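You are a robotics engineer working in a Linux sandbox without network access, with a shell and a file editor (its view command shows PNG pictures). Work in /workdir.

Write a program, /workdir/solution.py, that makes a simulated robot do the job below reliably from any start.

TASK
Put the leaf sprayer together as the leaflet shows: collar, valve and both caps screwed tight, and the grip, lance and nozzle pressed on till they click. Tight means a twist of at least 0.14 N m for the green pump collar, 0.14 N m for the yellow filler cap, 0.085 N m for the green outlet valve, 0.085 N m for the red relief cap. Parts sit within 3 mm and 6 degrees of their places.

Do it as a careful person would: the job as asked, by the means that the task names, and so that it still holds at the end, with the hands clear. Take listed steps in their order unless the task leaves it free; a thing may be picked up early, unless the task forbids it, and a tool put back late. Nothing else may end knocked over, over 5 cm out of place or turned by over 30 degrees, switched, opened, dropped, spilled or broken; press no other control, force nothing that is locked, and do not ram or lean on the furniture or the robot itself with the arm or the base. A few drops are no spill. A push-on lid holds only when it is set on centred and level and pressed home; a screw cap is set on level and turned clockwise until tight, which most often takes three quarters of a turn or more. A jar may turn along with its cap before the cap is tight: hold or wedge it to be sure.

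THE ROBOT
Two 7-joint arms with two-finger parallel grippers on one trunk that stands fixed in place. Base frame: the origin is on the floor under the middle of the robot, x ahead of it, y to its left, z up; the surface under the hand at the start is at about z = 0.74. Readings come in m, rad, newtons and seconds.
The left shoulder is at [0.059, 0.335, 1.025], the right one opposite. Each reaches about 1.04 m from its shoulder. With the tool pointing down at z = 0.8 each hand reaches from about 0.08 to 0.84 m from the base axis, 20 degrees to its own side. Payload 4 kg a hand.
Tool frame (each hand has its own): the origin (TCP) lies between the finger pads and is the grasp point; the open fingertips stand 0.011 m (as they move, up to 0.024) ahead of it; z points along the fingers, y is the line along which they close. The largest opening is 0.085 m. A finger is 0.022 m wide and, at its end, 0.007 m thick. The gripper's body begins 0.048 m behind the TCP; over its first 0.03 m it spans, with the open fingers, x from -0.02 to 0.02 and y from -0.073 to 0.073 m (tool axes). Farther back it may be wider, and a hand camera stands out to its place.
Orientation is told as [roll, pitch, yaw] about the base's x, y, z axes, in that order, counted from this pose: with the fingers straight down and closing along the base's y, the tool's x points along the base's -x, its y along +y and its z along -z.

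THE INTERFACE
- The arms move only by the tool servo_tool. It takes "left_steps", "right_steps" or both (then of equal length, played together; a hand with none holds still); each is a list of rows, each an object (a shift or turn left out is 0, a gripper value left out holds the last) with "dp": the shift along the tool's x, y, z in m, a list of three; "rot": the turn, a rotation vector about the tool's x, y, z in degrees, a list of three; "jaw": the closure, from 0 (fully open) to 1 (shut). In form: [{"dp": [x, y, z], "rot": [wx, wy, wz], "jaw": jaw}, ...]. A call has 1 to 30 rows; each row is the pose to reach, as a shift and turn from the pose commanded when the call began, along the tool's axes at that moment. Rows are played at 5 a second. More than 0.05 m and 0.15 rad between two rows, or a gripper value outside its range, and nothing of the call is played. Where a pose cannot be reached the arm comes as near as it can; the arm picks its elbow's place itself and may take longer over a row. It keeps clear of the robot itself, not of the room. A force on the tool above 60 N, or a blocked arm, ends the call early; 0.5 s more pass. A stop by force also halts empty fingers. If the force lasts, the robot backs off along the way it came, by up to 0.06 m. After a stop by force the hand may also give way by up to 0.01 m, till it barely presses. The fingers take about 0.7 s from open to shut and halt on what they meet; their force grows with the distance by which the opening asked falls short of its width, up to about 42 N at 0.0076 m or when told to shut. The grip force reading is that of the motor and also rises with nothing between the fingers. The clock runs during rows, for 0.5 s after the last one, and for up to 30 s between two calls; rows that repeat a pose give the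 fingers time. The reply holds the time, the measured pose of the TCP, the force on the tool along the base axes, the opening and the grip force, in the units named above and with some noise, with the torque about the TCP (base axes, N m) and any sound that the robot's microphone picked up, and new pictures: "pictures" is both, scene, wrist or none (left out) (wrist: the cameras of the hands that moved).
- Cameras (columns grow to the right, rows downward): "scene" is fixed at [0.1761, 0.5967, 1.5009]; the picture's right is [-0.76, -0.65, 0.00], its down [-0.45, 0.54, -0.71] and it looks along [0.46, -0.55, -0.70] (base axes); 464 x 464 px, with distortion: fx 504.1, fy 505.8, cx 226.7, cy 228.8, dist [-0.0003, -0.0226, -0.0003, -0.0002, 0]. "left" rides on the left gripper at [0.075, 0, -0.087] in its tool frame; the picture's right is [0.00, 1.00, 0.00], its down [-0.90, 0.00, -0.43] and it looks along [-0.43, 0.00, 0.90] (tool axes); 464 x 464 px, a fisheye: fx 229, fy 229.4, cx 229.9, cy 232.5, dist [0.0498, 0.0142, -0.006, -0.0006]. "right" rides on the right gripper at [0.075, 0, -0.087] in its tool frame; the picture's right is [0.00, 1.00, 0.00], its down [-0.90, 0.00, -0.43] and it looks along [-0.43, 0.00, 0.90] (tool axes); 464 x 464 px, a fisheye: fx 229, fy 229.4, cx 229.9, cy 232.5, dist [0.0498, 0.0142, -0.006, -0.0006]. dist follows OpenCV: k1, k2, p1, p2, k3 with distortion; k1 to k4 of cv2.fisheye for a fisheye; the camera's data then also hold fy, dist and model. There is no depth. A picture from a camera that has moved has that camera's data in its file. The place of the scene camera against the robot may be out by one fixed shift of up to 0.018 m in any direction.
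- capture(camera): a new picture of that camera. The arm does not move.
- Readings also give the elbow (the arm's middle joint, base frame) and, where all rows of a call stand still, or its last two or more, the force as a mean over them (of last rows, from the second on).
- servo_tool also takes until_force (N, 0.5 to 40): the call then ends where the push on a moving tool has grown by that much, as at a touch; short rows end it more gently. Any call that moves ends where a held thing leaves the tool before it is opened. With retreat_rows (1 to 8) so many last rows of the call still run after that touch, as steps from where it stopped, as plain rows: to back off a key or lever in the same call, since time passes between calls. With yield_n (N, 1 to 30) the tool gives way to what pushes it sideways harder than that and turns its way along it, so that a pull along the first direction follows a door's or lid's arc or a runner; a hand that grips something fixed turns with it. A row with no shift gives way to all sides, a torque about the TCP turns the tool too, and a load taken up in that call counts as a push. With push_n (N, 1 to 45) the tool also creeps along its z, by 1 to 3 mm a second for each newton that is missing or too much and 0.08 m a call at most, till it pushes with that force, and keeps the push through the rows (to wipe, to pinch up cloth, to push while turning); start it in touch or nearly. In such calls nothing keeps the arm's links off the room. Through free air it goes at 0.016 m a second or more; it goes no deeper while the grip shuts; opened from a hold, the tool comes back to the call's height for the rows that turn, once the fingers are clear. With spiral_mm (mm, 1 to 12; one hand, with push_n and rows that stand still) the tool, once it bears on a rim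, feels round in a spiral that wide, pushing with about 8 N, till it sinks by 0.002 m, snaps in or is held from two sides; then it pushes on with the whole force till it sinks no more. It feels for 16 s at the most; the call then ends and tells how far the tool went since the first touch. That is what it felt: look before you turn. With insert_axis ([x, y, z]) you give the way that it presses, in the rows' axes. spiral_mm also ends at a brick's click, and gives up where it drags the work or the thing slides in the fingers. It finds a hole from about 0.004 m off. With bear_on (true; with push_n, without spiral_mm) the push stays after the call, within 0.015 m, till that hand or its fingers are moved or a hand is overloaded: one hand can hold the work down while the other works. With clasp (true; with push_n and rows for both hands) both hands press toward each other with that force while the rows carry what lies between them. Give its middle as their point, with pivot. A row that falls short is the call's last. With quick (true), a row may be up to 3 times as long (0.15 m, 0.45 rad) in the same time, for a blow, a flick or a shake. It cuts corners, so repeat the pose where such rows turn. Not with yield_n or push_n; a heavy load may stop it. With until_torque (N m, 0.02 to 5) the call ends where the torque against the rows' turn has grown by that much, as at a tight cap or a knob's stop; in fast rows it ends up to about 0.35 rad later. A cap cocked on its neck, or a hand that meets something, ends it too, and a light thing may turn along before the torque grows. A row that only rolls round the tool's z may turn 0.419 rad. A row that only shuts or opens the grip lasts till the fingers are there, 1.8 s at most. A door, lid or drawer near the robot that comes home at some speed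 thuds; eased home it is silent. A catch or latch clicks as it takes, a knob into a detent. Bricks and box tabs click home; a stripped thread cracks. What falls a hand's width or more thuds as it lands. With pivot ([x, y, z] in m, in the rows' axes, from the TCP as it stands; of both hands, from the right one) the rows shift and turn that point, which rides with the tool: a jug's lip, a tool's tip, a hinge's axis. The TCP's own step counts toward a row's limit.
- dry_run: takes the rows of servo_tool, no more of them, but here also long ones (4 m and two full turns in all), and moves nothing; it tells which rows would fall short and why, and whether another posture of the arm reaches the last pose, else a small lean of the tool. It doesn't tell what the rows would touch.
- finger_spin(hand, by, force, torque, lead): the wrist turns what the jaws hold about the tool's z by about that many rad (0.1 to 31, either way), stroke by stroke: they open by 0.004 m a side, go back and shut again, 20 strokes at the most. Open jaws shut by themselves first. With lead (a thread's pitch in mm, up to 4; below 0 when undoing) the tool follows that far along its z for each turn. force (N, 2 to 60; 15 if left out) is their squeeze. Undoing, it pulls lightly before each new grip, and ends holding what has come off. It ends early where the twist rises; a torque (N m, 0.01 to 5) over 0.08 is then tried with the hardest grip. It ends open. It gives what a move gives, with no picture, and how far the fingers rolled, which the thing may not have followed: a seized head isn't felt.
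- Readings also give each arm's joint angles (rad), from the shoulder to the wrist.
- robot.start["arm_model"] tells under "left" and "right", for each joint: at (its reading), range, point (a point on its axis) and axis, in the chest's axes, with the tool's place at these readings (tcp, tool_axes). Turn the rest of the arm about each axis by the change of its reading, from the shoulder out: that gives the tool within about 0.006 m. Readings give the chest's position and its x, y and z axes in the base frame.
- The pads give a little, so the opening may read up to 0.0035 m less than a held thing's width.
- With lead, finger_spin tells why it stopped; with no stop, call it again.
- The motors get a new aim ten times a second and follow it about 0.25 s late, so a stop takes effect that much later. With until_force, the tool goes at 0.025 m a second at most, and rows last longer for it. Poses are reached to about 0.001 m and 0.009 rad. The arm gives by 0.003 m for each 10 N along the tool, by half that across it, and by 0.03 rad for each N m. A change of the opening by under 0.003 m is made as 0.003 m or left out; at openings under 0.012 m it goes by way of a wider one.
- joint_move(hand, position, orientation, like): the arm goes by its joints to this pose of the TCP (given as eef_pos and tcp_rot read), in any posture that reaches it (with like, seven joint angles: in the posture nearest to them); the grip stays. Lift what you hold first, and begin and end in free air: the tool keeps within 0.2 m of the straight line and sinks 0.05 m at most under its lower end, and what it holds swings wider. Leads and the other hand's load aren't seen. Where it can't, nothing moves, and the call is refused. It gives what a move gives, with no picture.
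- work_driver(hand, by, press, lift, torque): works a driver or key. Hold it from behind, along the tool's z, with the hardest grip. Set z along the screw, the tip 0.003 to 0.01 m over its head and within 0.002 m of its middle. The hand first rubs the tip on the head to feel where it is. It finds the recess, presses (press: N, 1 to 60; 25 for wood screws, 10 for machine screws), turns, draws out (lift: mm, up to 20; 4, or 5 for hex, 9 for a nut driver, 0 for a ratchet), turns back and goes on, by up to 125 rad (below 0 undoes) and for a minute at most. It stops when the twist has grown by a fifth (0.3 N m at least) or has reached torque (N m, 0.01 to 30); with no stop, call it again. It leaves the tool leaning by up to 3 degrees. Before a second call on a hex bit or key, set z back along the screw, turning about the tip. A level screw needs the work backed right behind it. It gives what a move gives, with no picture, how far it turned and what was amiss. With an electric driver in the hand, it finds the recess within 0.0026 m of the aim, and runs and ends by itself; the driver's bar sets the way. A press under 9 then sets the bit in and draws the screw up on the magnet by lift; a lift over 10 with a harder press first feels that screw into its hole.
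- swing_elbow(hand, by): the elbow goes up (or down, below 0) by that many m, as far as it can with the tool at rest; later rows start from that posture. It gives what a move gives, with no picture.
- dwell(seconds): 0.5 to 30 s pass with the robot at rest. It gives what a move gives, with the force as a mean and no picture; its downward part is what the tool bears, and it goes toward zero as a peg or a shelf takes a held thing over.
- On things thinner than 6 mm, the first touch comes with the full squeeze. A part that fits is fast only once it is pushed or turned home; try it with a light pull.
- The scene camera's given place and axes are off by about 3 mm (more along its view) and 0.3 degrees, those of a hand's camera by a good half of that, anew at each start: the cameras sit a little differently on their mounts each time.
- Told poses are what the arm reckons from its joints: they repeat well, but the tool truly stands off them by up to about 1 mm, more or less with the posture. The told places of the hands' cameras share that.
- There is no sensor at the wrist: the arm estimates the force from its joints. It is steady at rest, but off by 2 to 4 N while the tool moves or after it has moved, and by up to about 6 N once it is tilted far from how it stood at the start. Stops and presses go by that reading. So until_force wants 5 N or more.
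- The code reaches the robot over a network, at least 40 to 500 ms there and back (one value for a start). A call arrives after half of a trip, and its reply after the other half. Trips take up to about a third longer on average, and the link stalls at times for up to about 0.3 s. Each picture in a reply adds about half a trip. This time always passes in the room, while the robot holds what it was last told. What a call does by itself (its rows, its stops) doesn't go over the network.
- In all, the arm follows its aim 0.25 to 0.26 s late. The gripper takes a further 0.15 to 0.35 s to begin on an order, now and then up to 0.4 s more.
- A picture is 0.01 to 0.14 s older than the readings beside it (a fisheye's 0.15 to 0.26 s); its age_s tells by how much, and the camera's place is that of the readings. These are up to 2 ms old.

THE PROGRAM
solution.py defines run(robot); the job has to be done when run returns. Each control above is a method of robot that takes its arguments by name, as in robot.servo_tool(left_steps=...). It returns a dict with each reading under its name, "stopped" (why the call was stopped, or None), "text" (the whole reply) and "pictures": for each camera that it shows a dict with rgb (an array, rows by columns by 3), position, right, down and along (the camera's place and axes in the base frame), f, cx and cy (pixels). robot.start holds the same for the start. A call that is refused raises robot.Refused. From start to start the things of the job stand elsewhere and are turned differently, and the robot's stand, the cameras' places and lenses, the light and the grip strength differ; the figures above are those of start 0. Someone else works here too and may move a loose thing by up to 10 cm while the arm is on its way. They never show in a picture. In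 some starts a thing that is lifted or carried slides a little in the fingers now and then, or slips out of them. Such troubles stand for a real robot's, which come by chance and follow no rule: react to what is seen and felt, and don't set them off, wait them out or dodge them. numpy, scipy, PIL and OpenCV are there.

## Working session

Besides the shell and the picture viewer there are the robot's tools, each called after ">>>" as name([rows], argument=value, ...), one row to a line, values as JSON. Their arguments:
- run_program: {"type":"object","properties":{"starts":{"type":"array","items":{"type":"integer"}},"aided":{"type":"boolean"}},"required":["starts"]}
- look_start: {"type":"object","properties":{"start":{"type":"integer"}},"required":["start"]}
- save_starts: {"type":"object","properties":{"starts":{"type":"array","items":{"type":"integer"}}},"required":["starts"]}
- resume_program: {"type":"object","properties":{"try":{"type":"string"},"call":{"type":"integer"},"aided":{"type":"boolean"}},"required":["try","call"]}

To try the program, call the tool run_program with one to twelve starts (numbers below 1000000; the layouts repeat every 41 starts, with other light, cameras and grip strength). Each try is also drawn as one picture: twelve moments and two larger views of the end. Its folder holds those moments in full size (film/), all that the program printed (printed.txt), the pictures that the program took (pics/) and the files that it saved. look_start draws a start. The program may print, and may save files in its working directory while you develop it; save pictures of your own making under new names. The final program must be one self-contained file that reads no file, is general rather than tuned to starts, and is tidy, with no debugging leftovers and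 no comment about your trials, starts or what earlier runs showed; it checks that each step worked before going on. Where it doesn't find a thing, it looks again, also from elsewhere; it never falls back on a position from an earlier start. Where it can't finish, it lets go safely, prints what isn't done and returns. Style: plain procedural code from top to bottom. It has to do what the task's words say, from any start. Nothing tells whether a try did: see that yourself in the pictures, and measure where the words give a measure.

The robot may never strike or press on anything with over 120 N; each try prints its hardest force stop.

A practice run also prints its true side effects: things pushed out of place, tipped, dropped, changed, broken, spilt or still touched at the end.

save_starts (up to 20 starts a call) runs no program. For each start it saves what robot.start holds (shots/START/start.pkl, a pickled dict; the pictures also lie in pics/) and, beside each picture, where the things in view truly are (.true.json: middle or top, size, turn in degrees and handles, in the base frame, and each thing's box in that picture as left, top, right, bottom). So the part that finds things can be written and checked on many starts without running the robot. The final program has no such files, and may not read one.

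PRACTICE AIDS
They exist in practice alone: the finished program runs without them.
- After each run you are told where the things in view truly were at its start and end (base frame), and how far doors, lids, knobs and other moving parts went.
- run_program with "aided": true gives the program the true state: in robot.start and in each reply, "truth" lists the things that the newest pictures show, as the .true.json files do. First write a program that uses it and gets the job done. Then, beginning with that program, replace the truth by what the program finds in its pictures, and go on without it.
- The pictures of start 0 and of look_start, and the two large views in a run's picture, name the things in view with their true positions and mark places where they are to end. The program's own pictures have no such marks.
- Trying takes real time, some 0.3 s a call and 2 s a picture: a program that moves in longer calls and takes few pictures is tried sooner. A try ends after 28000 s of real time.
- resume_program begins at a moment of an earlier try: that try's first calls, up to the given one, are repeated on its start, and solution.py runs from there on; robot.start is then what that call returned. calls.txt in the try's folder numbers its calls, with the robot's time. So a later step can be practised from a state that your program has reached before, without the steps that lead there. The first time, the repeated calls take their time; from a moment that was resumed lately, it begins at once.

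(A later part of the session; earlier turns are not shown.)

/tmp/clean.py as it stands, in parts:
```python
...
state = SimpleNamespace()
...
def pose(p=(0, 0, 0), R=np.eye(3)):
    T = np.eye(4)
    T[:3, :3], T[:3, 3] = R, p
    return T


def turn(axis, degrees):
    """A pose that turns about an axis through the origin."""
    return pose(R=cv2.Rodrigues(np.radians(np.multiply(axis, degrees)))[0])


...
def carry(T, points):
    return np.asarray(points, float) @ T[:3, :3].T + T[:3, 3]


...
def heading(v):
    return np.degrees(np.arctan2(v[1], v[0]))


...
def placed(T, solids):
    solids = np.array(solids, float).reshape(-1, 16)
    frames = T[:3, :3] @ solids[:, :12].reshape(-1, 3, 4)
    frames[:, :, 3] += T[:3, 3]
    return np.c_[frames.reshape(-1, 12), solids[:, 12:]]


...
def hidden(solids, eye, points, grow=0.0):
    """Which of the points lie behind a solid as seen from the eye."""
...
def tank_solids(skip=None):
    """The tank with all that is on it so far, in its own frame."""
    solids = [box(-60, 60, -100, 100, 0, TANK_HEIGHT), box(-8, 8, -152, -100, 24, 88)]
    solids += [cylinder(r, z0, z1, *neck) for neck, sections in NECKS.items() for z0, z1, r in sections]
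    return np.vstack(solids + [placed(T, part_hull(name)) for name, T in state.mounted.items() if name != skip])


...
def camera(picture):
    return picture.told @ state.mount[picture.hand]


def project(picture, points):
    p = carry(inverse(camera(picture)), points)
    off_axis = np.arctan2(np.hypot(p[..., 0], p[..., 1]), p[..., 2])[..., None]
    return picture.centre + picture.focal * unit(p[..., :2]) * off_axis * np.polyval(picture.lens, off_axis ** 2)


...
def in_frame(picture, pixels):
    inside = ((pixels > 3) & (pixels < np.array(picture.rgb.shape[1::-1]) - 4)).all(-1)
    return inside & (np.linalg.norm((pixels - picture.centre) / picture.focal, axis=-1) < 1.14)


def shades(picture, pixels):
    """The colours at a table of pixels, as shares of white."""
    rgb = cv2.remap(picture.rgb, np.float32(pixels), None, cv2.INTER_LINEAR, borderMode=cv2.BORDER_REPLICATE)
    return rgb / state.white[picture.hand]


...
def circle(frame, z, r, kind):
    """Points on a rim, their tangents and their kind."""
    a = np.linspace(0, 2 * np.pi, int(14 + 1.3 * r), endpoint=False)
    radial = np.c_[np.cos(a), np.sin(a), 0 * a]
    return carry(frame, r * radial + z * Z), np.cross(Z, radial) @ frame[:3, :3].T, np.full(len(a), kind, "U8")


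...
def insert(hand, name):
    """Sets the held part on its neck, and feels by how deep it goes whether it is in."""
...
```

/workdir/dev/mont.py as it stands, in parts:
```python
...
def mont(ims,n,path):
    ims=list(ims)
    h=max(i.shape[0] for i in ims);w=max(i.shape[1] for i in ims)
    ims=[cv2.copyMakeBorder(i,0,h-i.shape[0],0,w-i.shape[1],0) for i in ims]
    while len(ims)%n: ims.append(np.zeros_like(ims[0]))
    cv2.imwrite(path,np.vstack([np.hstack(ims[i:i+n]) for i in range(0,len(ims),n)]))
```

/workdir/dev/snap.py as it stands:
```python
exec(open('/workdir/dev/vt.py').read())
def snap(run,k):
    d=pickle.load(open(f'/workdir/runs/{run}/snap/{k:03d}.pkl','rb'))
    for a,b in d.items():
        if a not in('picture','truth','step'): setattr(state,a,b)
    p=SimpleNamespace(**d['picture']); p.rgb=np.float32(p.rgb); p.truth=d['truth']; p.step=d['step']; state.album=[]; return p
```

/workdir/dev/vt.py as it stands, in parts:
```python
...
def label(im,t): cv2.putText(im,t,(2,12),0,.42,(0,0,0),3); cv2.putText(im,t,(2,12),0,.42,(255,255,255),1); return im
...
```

View /tmp/m.png

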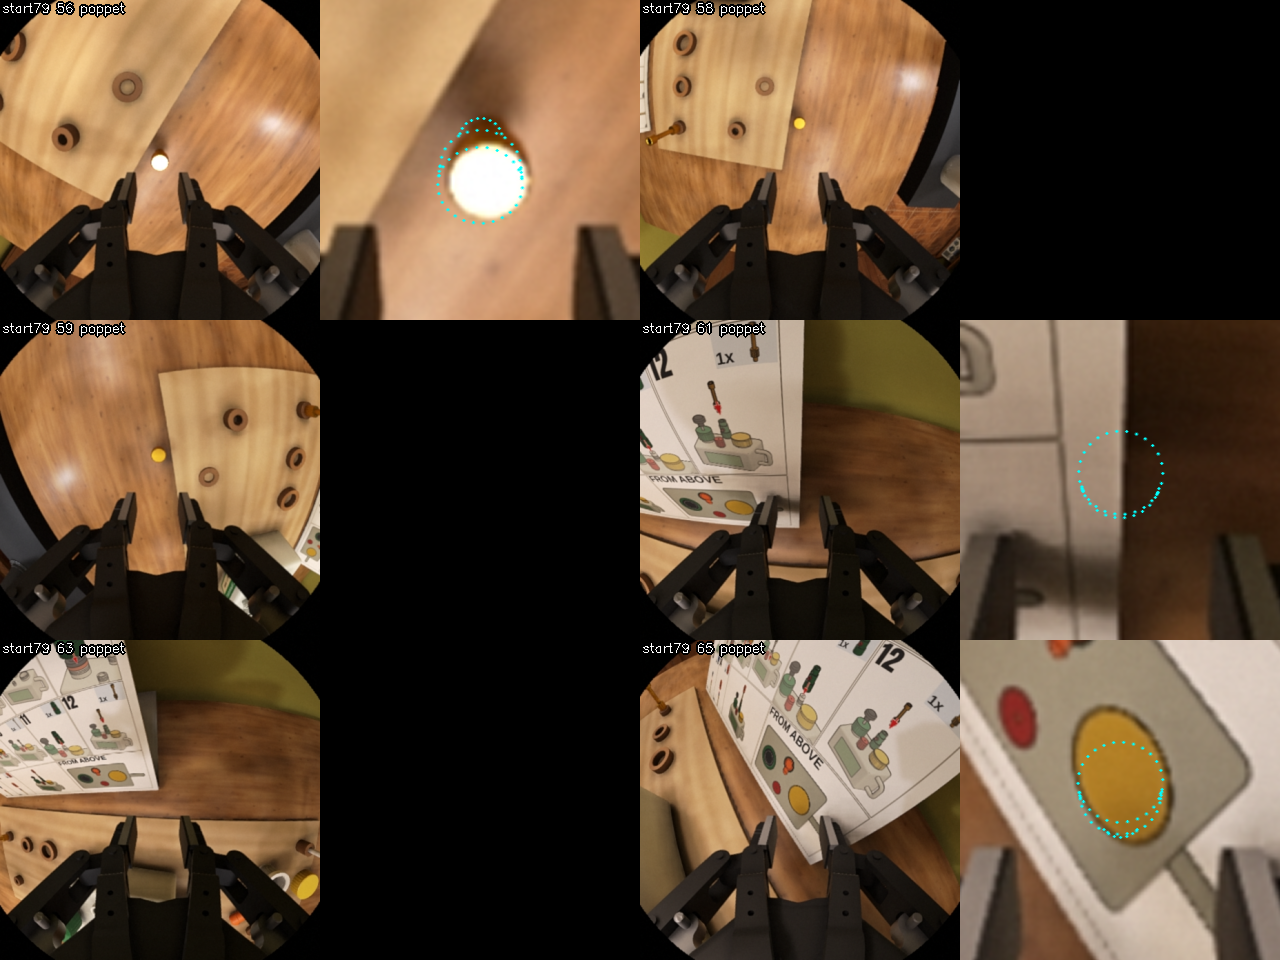

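```bash
cd /workdir; export OMP_NUM_THREADS=1 OPENBLAS_NUM_THREADS=1; grep -n -i leaflet dev/*.py | head; cat dev/mont.py; ls shots | wc -l; ls shots/38 shots/38/pics 2>/dev/null
```

```text
import cv2,numpy as np
def mont(ims,n,path):
    ims=list(ims)
    h=max(i.shape[0] for i in ims);w=max(i.shape[1] for i in ims)
    ims=[cv2.copyMakeBorder(i,0,h-i.shape[0],0,w-i.shape[1],0) for i in ims]
    while len(ims)%n: ims.append(np.zeros_like(ims[0]))
    cv2.imwrite(path,np.vstack([np.hstack(ims[i:i+n]) for i in range(0,len(ims),n)]))
44
shots/38:
pics
start.pkl

shots/38/pics:
000_left.json
000_left.png
000_left.true.json
000_right.json
000_right.png
000_right.true.json
000_scene.json
000_scene.png
000_scene.true.json
```

```bash
cd /workdir; cat src/e_vision.py
```

```text
# ---------------------------------------------------------------- seeing

def developed(hand, shot):
    """A picture from a hand camera, with what is needed to measure in it."""
    axes = np.array([shot["right"], shot["down"], shot["along"]], float)
    told = pose(np.multiply(shot["position"], 1000), axes.T)
    return SimpleNamespace(hand=hand, rgb=np.float32(shot["rgb"]), told=told,
                           focal=np.array([shot["f"], shot["fy"]]), centre=np.array([shot["cx"], shot["cy"]]),
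                           lens=np.r_[shot["dist"][::-1], 1], hands=np.vstack([hand_solids(h) for h in HANDS]))


def camera(picture):
    return picture.told @ state.mount[picture.hand]


def project(picture, points):
    p = carry(inverse(camera(picture)), points)
    off_axis = np.arctan2(np.hypot(p[..., 0], p[..., 1]), p[..., 2])[..., None]
    return picture.centre + picture.focal * unit(p[..., :2]) * off_axis * np.polyval(picture.lens, off_axis ** 2)


def sight(picture, pixels):
    """The directions in which the camera sees these pixels."""
    p, table = (pixels - picture.centre) / picture.focal, np.linspace(0, 1.5, 300)
    off_axis = np.interp(np.linalg.norm(p, axis=-1, keepdims=True), table * np.polyval(picture.lens, table ** 2), table)
    return np.concatenate([unit(p) * np.sin(off_axis), np.cos(off_axis)], -1) @ camera(picture)[:3, :3].T


def in_frame(picture, pixels):
    inside = ((pixels > 3) & (pixels < np.array(picture.rgb.shape[1::-1]) - 4)).all(-1)
    return inside & (np.linalg.norm((pixels - picture.centre) / picture.focal, axis=-1) < 1.14)


def shades(picture, pixels):
    """The colours at a table of pixels, as shares of white."""
    rgb = cv2.remap(picture.rgb, np.float32(pixels), None, cv2.INTER_LINEAR, borderMode=cv2.BORDER_REPLICATE)
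    return rgb / state.white[picture.hand]


def likeness(colour, rgb):
    """From 0 to 1: how well a table of shades matches the colour."""
    h, s, v = cv2.split(cv2.cvtColor(np.float32(rgb), cv2.COLOR_RGB2HSV))
    return np.clip(0.5 + np.minimum.reduce(COLOURS[colour](np.where(h > 290, h - 360, h), s, v)), 0, 1)


def circle(frame, z, r, kind):
    """Points on a rim, their tangents and their kind."""
    a = np.linspace(0, 2 * np.pi, int(14 + 1.3 * r), endpoint=False)
    radial = np.c_[np.cos(a), np.sin(a), 0 * a]
    return carry(frame, r * radial + z * Z), np.cross(Z, radial) @ frame[:3, :3].T, np.full(len(a), kind, "U8")


@functools.lru_cache(None)
def drawing(name):
    """What the camera can make out of a thing: its rims, its turned pieces and its solids."""
    if name == "tank":
        r, rims, pieces = 9, [circle(pose((*neck, 0)), *bore, "hole") for neck, bore in BORES.items()], []
        for a, across, along in ((0, 60, 100), (90, 100, 60), (180, 60, 100), (270, 100, 60)):
            frame = turn(Z, a) @ pose((across - r, 0, TANK_HEIGHT - r)) @ turn(X, 90)
            pieces.append((frame, (r - along, along - r, r), "white"))
        solids = [box(-60, 60, r - 100, 100 - r, 0, TANK_HEIGHT - r),
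                  box(r - 60, 60 - r, -100, 100, 0, TANK_HEIGHT - r),
                  box(r - 60, 60 - r, r - 100, 100 - r, 0, TANK_HEIGHT)]
        solids += [placed(frame, cylinder(r, *section[:2]))[0] for frame, section, _ in pieces]
        solids += [cylinder(NECKS[neck][-1][2], TANK_HEIGHT, bore[0], *neck) for neck, bore in BORES.items()]
        return rims, pieces, np.array(solids)
    pieces = turned_pieces(name)
    rims = [circle(frame, z, r, colour) for frame, s, colour in pieces
            for z, r in ((s[0], s[2]), (s[1], s[-1]))[len(s) - 3:]]
    rims += [circle(np.eye(4), z, r, "coral" if name == "seal" else "hole") for z, r in PARTS[name]["holes"]]
    return rims, pieces, part_solids(name)


def outline(name, eye):
    """The edges of a thing as seen from the eye, in its own frame: points, outward directions and kinds.

    The kind is the thing's colour (or "plain") on its silhouette, "hole" on the rim of a dark hole, else "inner".
    """
    if name == "ball":
        centre = height(name) / 2 * Z
        facing = pose(centre, Rotation.align_vectors([eye - centre], [Z])[0].as_matrix())
        points, _, kinds = circle(facing, 0, height(name) / 2, "blue")
        return points, unit(points - centre), kinds
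    rims, pieces, solids = drawing(name)
    curves = list(rims)
    for frame, s, colour in pieces:
        e, z = carry(inverse(frame), eye), np.linspace(s[0], s[1], int((s[1] - s[0]) / 3.5) + 3)[1:-1, None]
        slope = (s[-1] - s[2]) / (s[1] - s[0])
        cosine = (s[2] + slope * (e[2] - s[0])) / (np.hypot(e[0], e[1]) + 1e-9)
        for side in (1, -1) if abs(cosine) < 1 else ():
            a = np.arctan2(e[1], e[0]) + side * np.arccos(cosine)
            radial = np.array([np.cos(a), np.sin(a), 0])
            curves.append((carry(frame, (s[2] + slope * (z - s[0])) * radial + z * Z),
                           np.tile(frame[:3, :3] @ (Z + slope * radial), (len(z), 1)), np.full(len(z), colour, "U8")))
    points, tangents, kinds = map(np.concatenate, zip(*curves))
    rays = unit(points - eye)
    out = unit(np.cross(tangents, rays))
    plus, minus = (hidden(solids, eye, eye + 3 * (points + side * out - eye)) for side in (0.8, -0.8))
    hole = kinds == "hole"
    flip = np.where(hole, (out * np.cross(tangents, Z)).sum(1) < 0, plus & ~minus)
    out[flip] *= -1
    kinds[(plus == minus) & ~hole] = "inner"
    keep = ~hidden(solids, eye, points - 0.5 * rays, -0.25) & ((name != "tank") | (kinds != "inner"))
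    return points[keep], out[keep], kinds[keep]


def in_view(things, T, picture, blockers):
    """The edge points of the things (names and poses in the frame T) that the picture should show.

    Gives the points in that frame, their pixels, their outward directions in the picture, their kinds,
    and the share of all edge points that they make up.
    """
    eye, found, count = camera(picture)[:3, 3], [], 0
    for name, P in things.items():
        points, out, kinds = outline(name, carry(inverse(T @ P), eye))
        points, out, count = carry(P, points), out @ P[:3, :3].T, count + len(points)
        for neighbour, Q in things.items():
            if neighbour != name and neighbour not in ("seal", "ball"):
                keep = ~hidden(placed(Q, drawing(neighbour)[2]), carry(inverse(T), eye), points, -0.3)
                points, out, kinds = points[keep], out[keep], kinds[keep]
        found.append((points, out, kinds))
    points, out, kinds = map(np.concatenate, zip(*found))
    world = carry(T, points)
    pixels = project(picture, world)
    normals = unit(project(picture, carry(T, points + out)) - pixels)
    keep = in_frame(picture, pixels) & ~hidden(picture.hands, eye, world, 1.2) & ~hidden(blockers, eye, world)
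    return points[keep], pixels[keep], normals[keep], kinds[keep], keep.sum() / max(count, 1)


def across_edges(picture, pixels, normals, kinds, offsets):
    """Along lines across the edges: the shades, and their likeness to each edge's own colour."""
    rgb = shades(picture, pixels[:, None] + normals[:, None] * offsets[:, None])
    own = np.zeros(rgb.shape[:2])
    for colour in set(kinds) & set(COLOURS):
        own[kinds == colour] = likeness(colour, rgb[kinds == colour])
    return rgb, own


def matches(things, T, picture, blockers, reach, in_colour=True):
    """Pairs the edge points with edges in the picture within about reach pixels, and weighs each pair."""
    points, pixels, normals, kinds, _ = in_view(things, T, picture, blockers)
    kinds[np.isin(kinds, [] if in_colour else list(COLOURS))] = "plain"
    if not len(points):
        return points, pixels, normals, kinds, np.zeros(0)
    offsets = np.arange(-1.5 * reach - 2, 1.5 * reach + 2.1, 0.5)
    rgb, own = across_edges(picture, pixels, normals, kinds, offsets)
    slope = 2 * ndimage.gaussian_filter1d(rgb, 1.1 + reach / 12, axis=1, order=1)
    light = slope.mean(2)
    strength = np.sqrt(light ** 2 + 2 * ((slope - light[..., None]) ** 2).sum(2))
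    coloured = np.isin(kinds, list(COLOURS))
    inside, outside = (own[:, np.clip(np.arange(len(offsets)) + by, 0, len(offsets) - 1)] for by in (-3, 4))
    gate = np.where(coloured[:, None], 0.12 + 0.88 * inside * (1 - 0.8 * outside), 0.5 if reach < 5 else 0.25)
    gate[kinds == "hole"] = light[kinds == "hole"] > 0
    peak = (strength >= np.roll(strength, 1, 1)) & (strength > np.roll(strength, -1, 1))
    merit = peak * gate * np.tanh(strength / 0.09)
    best, row = (merit * np.exp(-(offsets / reach) ** 2))[:, 1:-1].argmax(1) + 1, np.arange(len(points))
    before, at, after = (strength[row, best + k] for k in (-1, 0, 1))
    found = offsets[best] + np.clip(0.25 * (before - after) / np.minimum(before - 2 * at + after, -1e-9), -0.25, 0.25)
    return points, pixels + normals * found[:, None], normals, kinds, merit[row, best]


def astray(picture, T, pair):
    """By how many pixels each edge point stands outside the edge that it was paired with."""
    points, pixels, normals = pair[:3]
    return ((project(picture, carry(T, points)) - pixels) * normals).sum(1)


def fit(things, T, pictures, blockers, slack, pivot=None, reaches=(9, 6, 3, 2, 1.5), with_camera=False):
    """Moves the frame T till the edges of the things lie on those in the pictures.

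    slack: how far it may be off, in mm along and in degrees about the axes of the pose pivot.
    with_camera: the place of the camera on its hand is put right too.
    """
    pivot = T if pivot is None else pivot
    slack = np.r_[slack, 0.4, [1.5, 1.5, 1.5, 0.15, 0.15, 0.15] if with_camera else []]
    x, lever = np.zeros(len(slack)), inverse(pivot) @ T

    def moved(x):
        if with_camera:
            state.mount[pictures[0].hand] = nudged(np.eye(4), x[7:])
        return pivot @ nudged(np.eye(4), x[:6]) @ lever

    def misfit(x):
        T = moved(x)
        return np.concatenate([astray(picture, T, pair) + x[6] * (pair[3] != "hole") * (pair[3] != "inner")
                               for picture, pair in zip(pictures, pairs)])

    for reach in reaches:
        pairs = [matches(things, moved(x), picture, blockers, reach) for picture in pictures]
        weights, r, step = np.concatenate([pair[-1] for pair in pairs]), misfit(x), 0 * x
        J = np.array([(misfit(x + 0.02 * d) - r) / 0.02 for d in np.eye(len(x))]).T
        for spread in np.array([1, 0.7, 0.5, 0.35, 0.35, 0.35]) * reach:
            w = weights / (1 + ((r + J @ step) / spread) ** 2) * 1.5 / (1 + reach)
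            prior = 1 / (slack ** 2 + (x + step) ** 2 / 6)
            step = np.linalg.solve(J.T * w @ J + np.diag(prior), -J.T * w @ r - prior * x)
        x = x + step
    return moved(x)


def overlap(name, T, picture, blockers):
    """A rough measure, from 0 to 1, of how well a patch of the part's colour fills its silhouette."""
    _, pixels, normals, kinds, share = in_view({name: np.eye(4)}, T, picture, blockers)
    coloured = np.isin(kinds, list(COLOURS))
    if coloured.sum() < 6:
        return 0
    own = across_edges(picture, pixels, normals, kinds, np.array([-3.5, -1.5, 1.5, 3.5]))[1][coloured]
    return (own @ [0.5, 0.5, -0.5, -0.5]).mean() * share ** 0.3


def support(things, T, pictures, blockers, in_colour=True):
    """From 0 to 1: how closely the edges of the things lie on edges (of the right colour) in the pictures."""
    votes = weights = 0
    for picture in pictures:
        pair = matches(things, T, picture, blockers, 2, in_colour)
        kinds, nearness = pair[3], 200 / np.linalg.norm(camera(picture)[:3, 3] - T[:3, 3])
        vote = np.minimum(pair[4] * np.where(np.isin(kinds, ("plain", "inner")), 2, 1.2), 1)
        vote = vote / (1 + (astray(picture, T, pair) / 1.3) ** 4)
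        weight = np.where(kinds == "inner", 0.3, 1) * nearness
        votes, weights = votes + weight @ np.where(kinds == "inner", 0.4 + 0.6 * vote, vote), weights + weight.sum()
    return votes / (weights + 3)


def share_shown(things, T, picture, blockers):
    return in_view(things, T, picture, blockers)[-1]
```

```bash
cd /workdir; export OMP_NUM_THREADS=1 OPENBLAS_NUM_THREADS=1; cat > /tmp/leaf.py <<'E'
import sys; sys.path.insert(0,'/workdir/dev')
exec(open('/workdir/dev/snap.py').read()); from mont import mont
def over(p,size=464):
    im=np.uint8(p.rgb)[:,:,::-1].copy()
    F=state.board @ pose((178, 0, -9)) @ turn(Y, 28)
    c=[(0,25,0),(0,495,0),(0,495,315),(0,25,315),(0,25,0)]
    for a,b in zip(c,c[1:]):
        for q in project(p,carry(F,np.linspace(a,b,40))):
            if np.isfinite(q).all(): cv2.circle(im,tuple(int(v) for v in q),1,(255,255,0),-1)
    c=[(-150,-400,0),(150,-400,0),(150,400,0),(-150,400,0),(-150,-400,0)]
    for a,b in zip(c,c[1:]):
        for q in project(p,carry(state.board,np.linspace(a,b,40))):
            cv2.circle(im,tuple(int(v) for v in q),1,(0,255,0),-1)
    return cv2.resize(im,(size,size),interpolation=cv2.INTER_AREA)
if __name__=='__main__':
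    ims=[]
    for a in sys.argv[1:]:
        run,ks=a.split(':')
        for k in ks.split(','):
            p=snap(run,int(k)); ims.append(label(over(p),f'{run} {k}')); print(run,k,state.board[:3,3],heading(state.board[:3,0]),state.tank[:3,3],heading(state.tank[:3,0]))
    mont(ims,3,'/tmp/m.png')
E
python /tmp/leaf.py 030_start79:13,61,63 030_start80:13 030_start83:13 030_start84:13
```

```text
030_start79 13 [660.34   1.24 748.6 ] -0.14530698394576472 [661.32   1.9  747.18] -0.0702784408846748
030_start79 61 [660.3   -0.15 748.59] -0.017665227009601523 [660.22   3.63 748.88] -3.8951138232695777
030_start79 63 [660.3   -0.15 748.59] -0.017665227009601523 [660.08   3.87 748.55] -3.8938542518545987
030_start80 13 [659.45 -99.21 748.6 ] 0.07092399952332892 [659.45 -99.21 748.6 ] 0.07092399952332892
030_start83 13 [610.49 -49.53 748.6 ] -0.059370877610448215 [610.49 -49.53 748.6 ] -0.059370877610448215
030_start84 13 [660.54  50.35 748.6 ] 0.09265636538332157 [659.55  50.27 749.62] -0.19653494728038115
```

View /tmp/m.png

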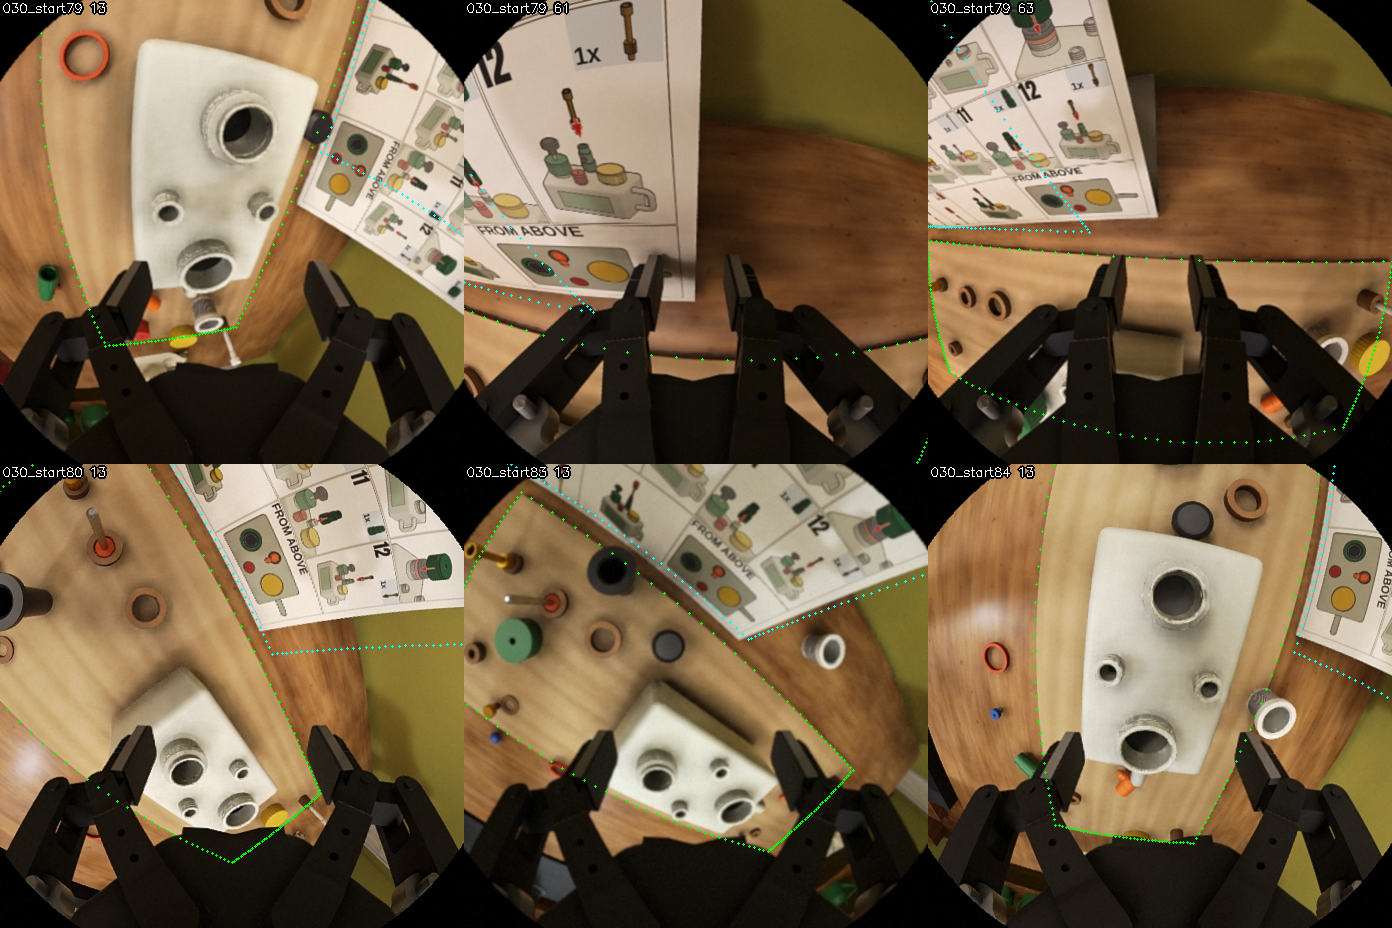

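```bash
cd /workdir; export OMP_NUM_THREADS=1 OPENBLAS_NUM_THREADS=1; cat > /tmp/leaf2.py <<'E'
import sys,os; sys.path.insert(0,'/workdir/dev')
exec(open('/workdir/dev/snap.py').read()); from mont import mont
lay={}
for r in sorted(glob.glob('/workdir/runs/0[23]*_start*')):
    if os.path.exists(r+'/snap/017.pkl') and int(os.path.basename(r)[:3])>=19: lay[int(r.split('start')[-1])%41]=os.path.basename(r)
print(len(lay),sorted(set(range(41))-set(lay)))
def album(run):
    ps=[]
    for k in range(3,30):
        p=snap(run,k)
        if p.step: break
        ps.append(p)
    return ps
if __name__=='__main__':
  ims=[]
  for n,run in sorted(lay.items()):
    ps=album(run)
    F=state.board @ pose((178, 0, -9)) @ turn(Y, 28)
    g=np.stack(np.meshgrid(0,np.arange(600,-200,-2.5),np.arange(340,-40,-2.5),indexing='ij'),-1)[0].transpose(1,0,2)
    W=carry(F,g); acc=np.zeros((*g.shape[:2],3)); wt=np.zeros(g.shape[:2])
    for p in ps:
        px=project(p,W); eye=camera(p)[:3,3]
        ok=in_frame(p,px)&~hidden(np.vstack([p.hands,placed(state.tank,tank_solids())]),eye,W.reshape(-1,3),3).reshape(wt.shape)
        w=ok*(np.abs((W-eye)@F[:3,0])/np.linalg.norm(W-eye,axis=-1)**3*1e4)**3
        acc+=w[...,None]*shades(p,px); wt+=w
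    im=np.uint8(np.clip(acc/(wt[...,None]+1e-12)*210,0,255))[:,:,::-1].copy()
    cv2.rectangle(im,(int((600-495)/2.5),int((340-315)/2.5)),(int((600-25)/2.5),int(340/2.5)),(255,255,0),1)
    ims.append(label(im,'%d %s %.0f %.0f'%(n,run[4:],*state.board[:2,3])))
  mont(ims,5,'/tmp/m.png')
E
python /tmp/leaf2.py
```

```text
40 [18]
```

View /tmp/m.png

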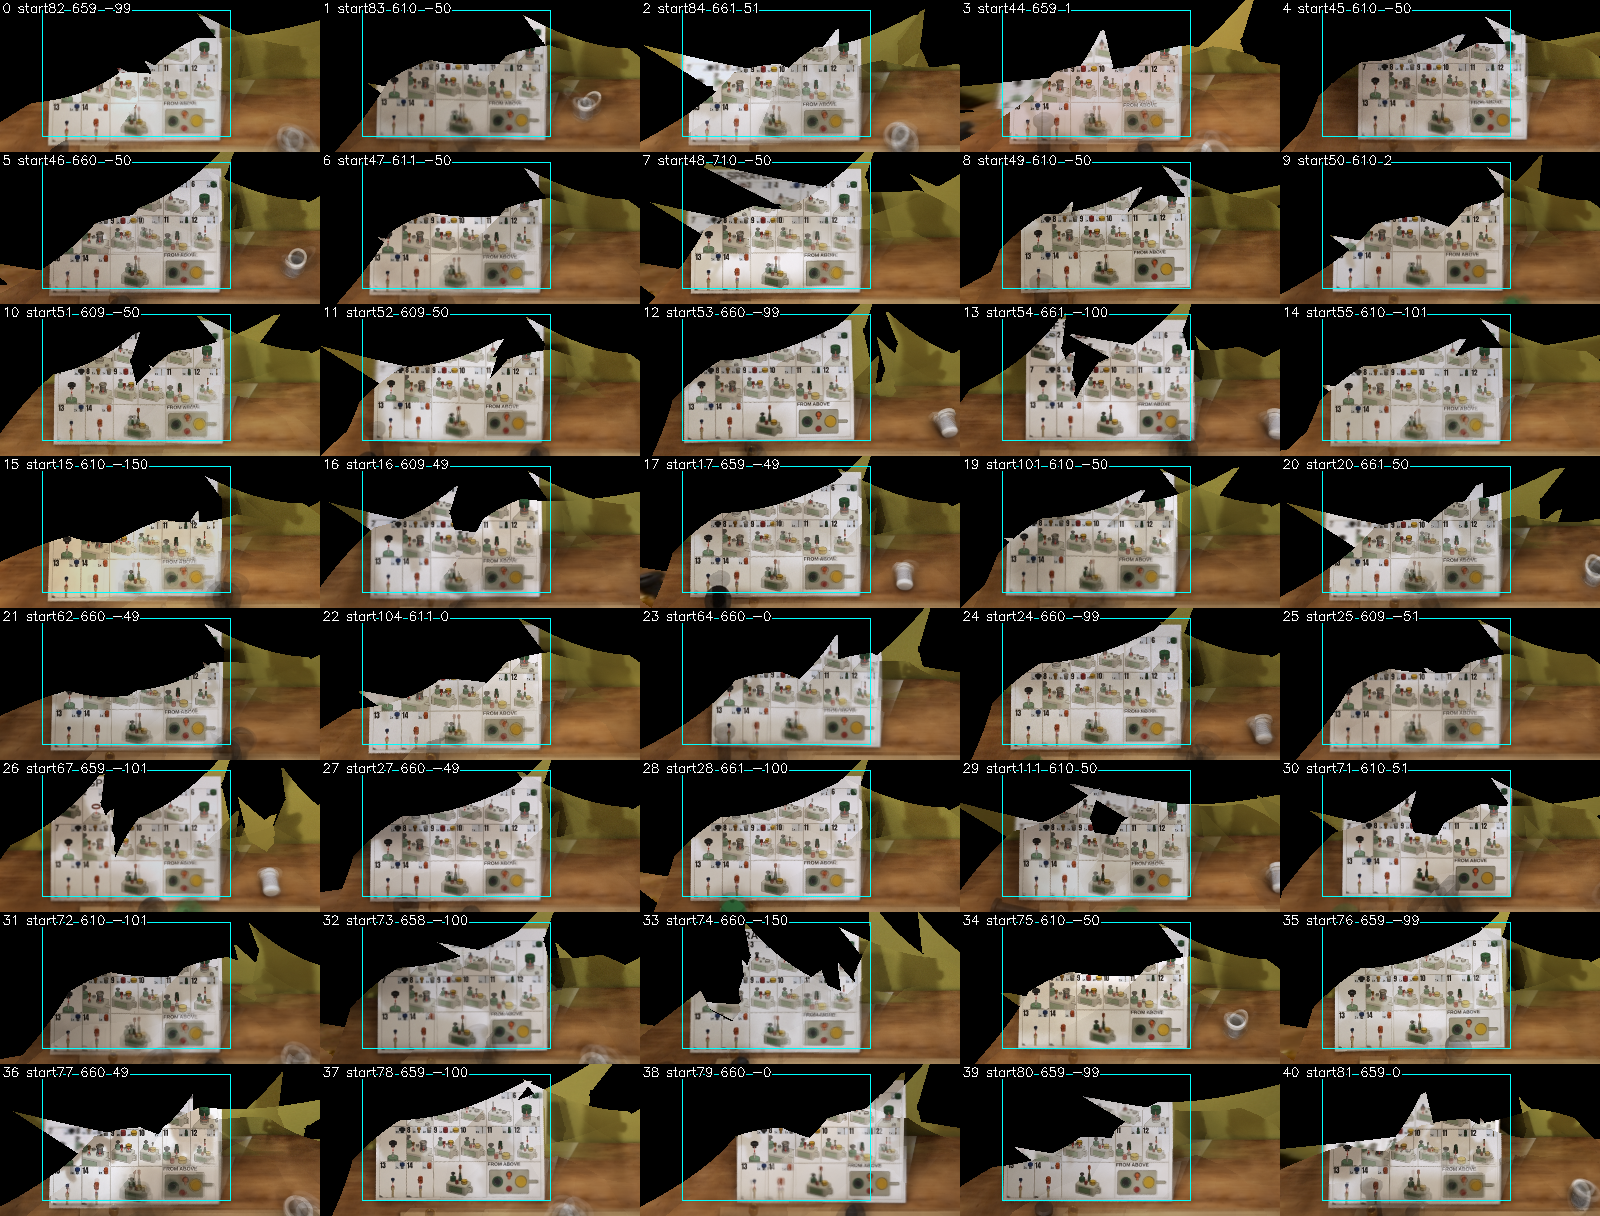

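```bash
cd /workdir; export OMP_NUM_THREADS=1 OPENBLAS_NUM_THREADS=1; python - <<'E'
import re,glob,numpy as np
W=[];tot={};bad=[]
for f in sorted(glob.glob('/workdir/runs/0[23]*_*/log.txt')):
    run=f.split('/')[-2]
    if int(run[:3])<21: continue
    for l in open(f):
        m=re.search(r'white \[(.*?)\]',l)
        if m: W.append(np.array(m.group(1).split(),float))
        m=re.search(r'=== MOUNT (.*) call',l)
        if m: step=m.group(1)
        m=re.search(r'picture (\d+)',l)
        if m: k=int(m[1])
        m=re.search(r'look_closely (\w+) sup ([\d.]+) err \[(.*?)\]',l)
        if m:
            e=np.linalg.norm(np.array(m.group(3).split(),float)); tot[step]=tot.get(step,0)+1
            if m[1]=='False' and e<14 or step in('poppet','lance') and float(m[2])<.5 and e<14: bad.append((run,k,step,m[1],m[2],round(e,1)))
W=np.array(W); print(np.percentile(W,[0,10,50,90,100],axis=0)); print(tot)
for b in bad: print(b)
E
```

```text
[[179.3  181.4  162.1 ]
 [200.34 195.46 178.66]
 [224.45 216.7  199.9 ]
 [249.34 240.   220.14]
 [255.   255.   249.5 ]]
{'seal': 82, 'barrel': 69, 'ball': 73, 'plunger': 68, 'collar': 72, 'grip': 87, 'poppet': 85, 'strainer': 100, 'red cap': 68, 'yellow cap': 66, 'dip tube': 74, 'valve': 73, 'lance': 73, 'filter': 81, 'nozzle': 84}
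('021_start16', 142, 'lance', 'True', '0.43', np.float64(0.9))
('021_start21', 66, 'poppet', 'False', '0.32', np.float64(12.2))
('021_start21', 69, 'poppet', 'False', '0.29', np.float64(11.3))
('021_start21', 72, 'poppet', 'False', '0.22', np.float64(9.9))
('021_start28', 61, 'poppet', 'True', '0.48', np.float64(1.8))
('022_start21', 136, 'filter', 'False', '0.26', np.float64(5.9))
('022_start28', 59, 'poppet', 'True', '0.42', np.float64(1.8))
('022_start35', 52, 'poppet', 'True', '0.35', np.float64(0.9))
('022_start38', 76, 'poppet', 'True', '0.42', np.float64(1.4))
('023_start35', 53, 'poppet', 'True', '0.38', np.float64(0.4))
('023_start38', 56, 'poppet', 'True', '0.33', np.float64(3.2))
('023_start42', 57, 'poppet', 'True', '0.47', np.float64(2.9))
('023_start54', 61, 'poppet', 'True', '0.36', np.float64(1.5))
('025_start45', 55, 'poppet', 'True', '0.48', np.float64(0.9))
('025_start67', 58, 'poppet', 'True', '0.34', np.float64(1.2))
('026_start62', 54, 'poppet', 'True', '0.46', np.float64(1.4))
('026_start70', 118, 'dip tube', 'False', '0.14', np.float64(4.7))
('026_start75', 136, 'filter', 'False', '0.26', np.float64(4.1))
('029_start101', 84, 'poppet', 'False', '0.13', np.float64(9.2))
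('029_start101', 105, 'poppet', 'True', '0.39', np.float64(1.0))
('029_start101', 120, 'poppet', 'True', '0.47', np.float64(1.4))
('030_start79', 56, 'poppet', 'False', '0.31', np.float64(2.1))
('030_start82', 71, 'poppet', 'True', '0.44', np.float64(0.9))
```

```bash
cd /workdir; export OMP_NUM_THREADS=1 OPENBLAS_NUM_THREADS=1; python dev/pics.py 021_start28:61 022_start35:52 023_start38:56 025_start67:58 029_start101:84,105,120 030_start82:71 >/dev/null
```

```text
(no output)
```

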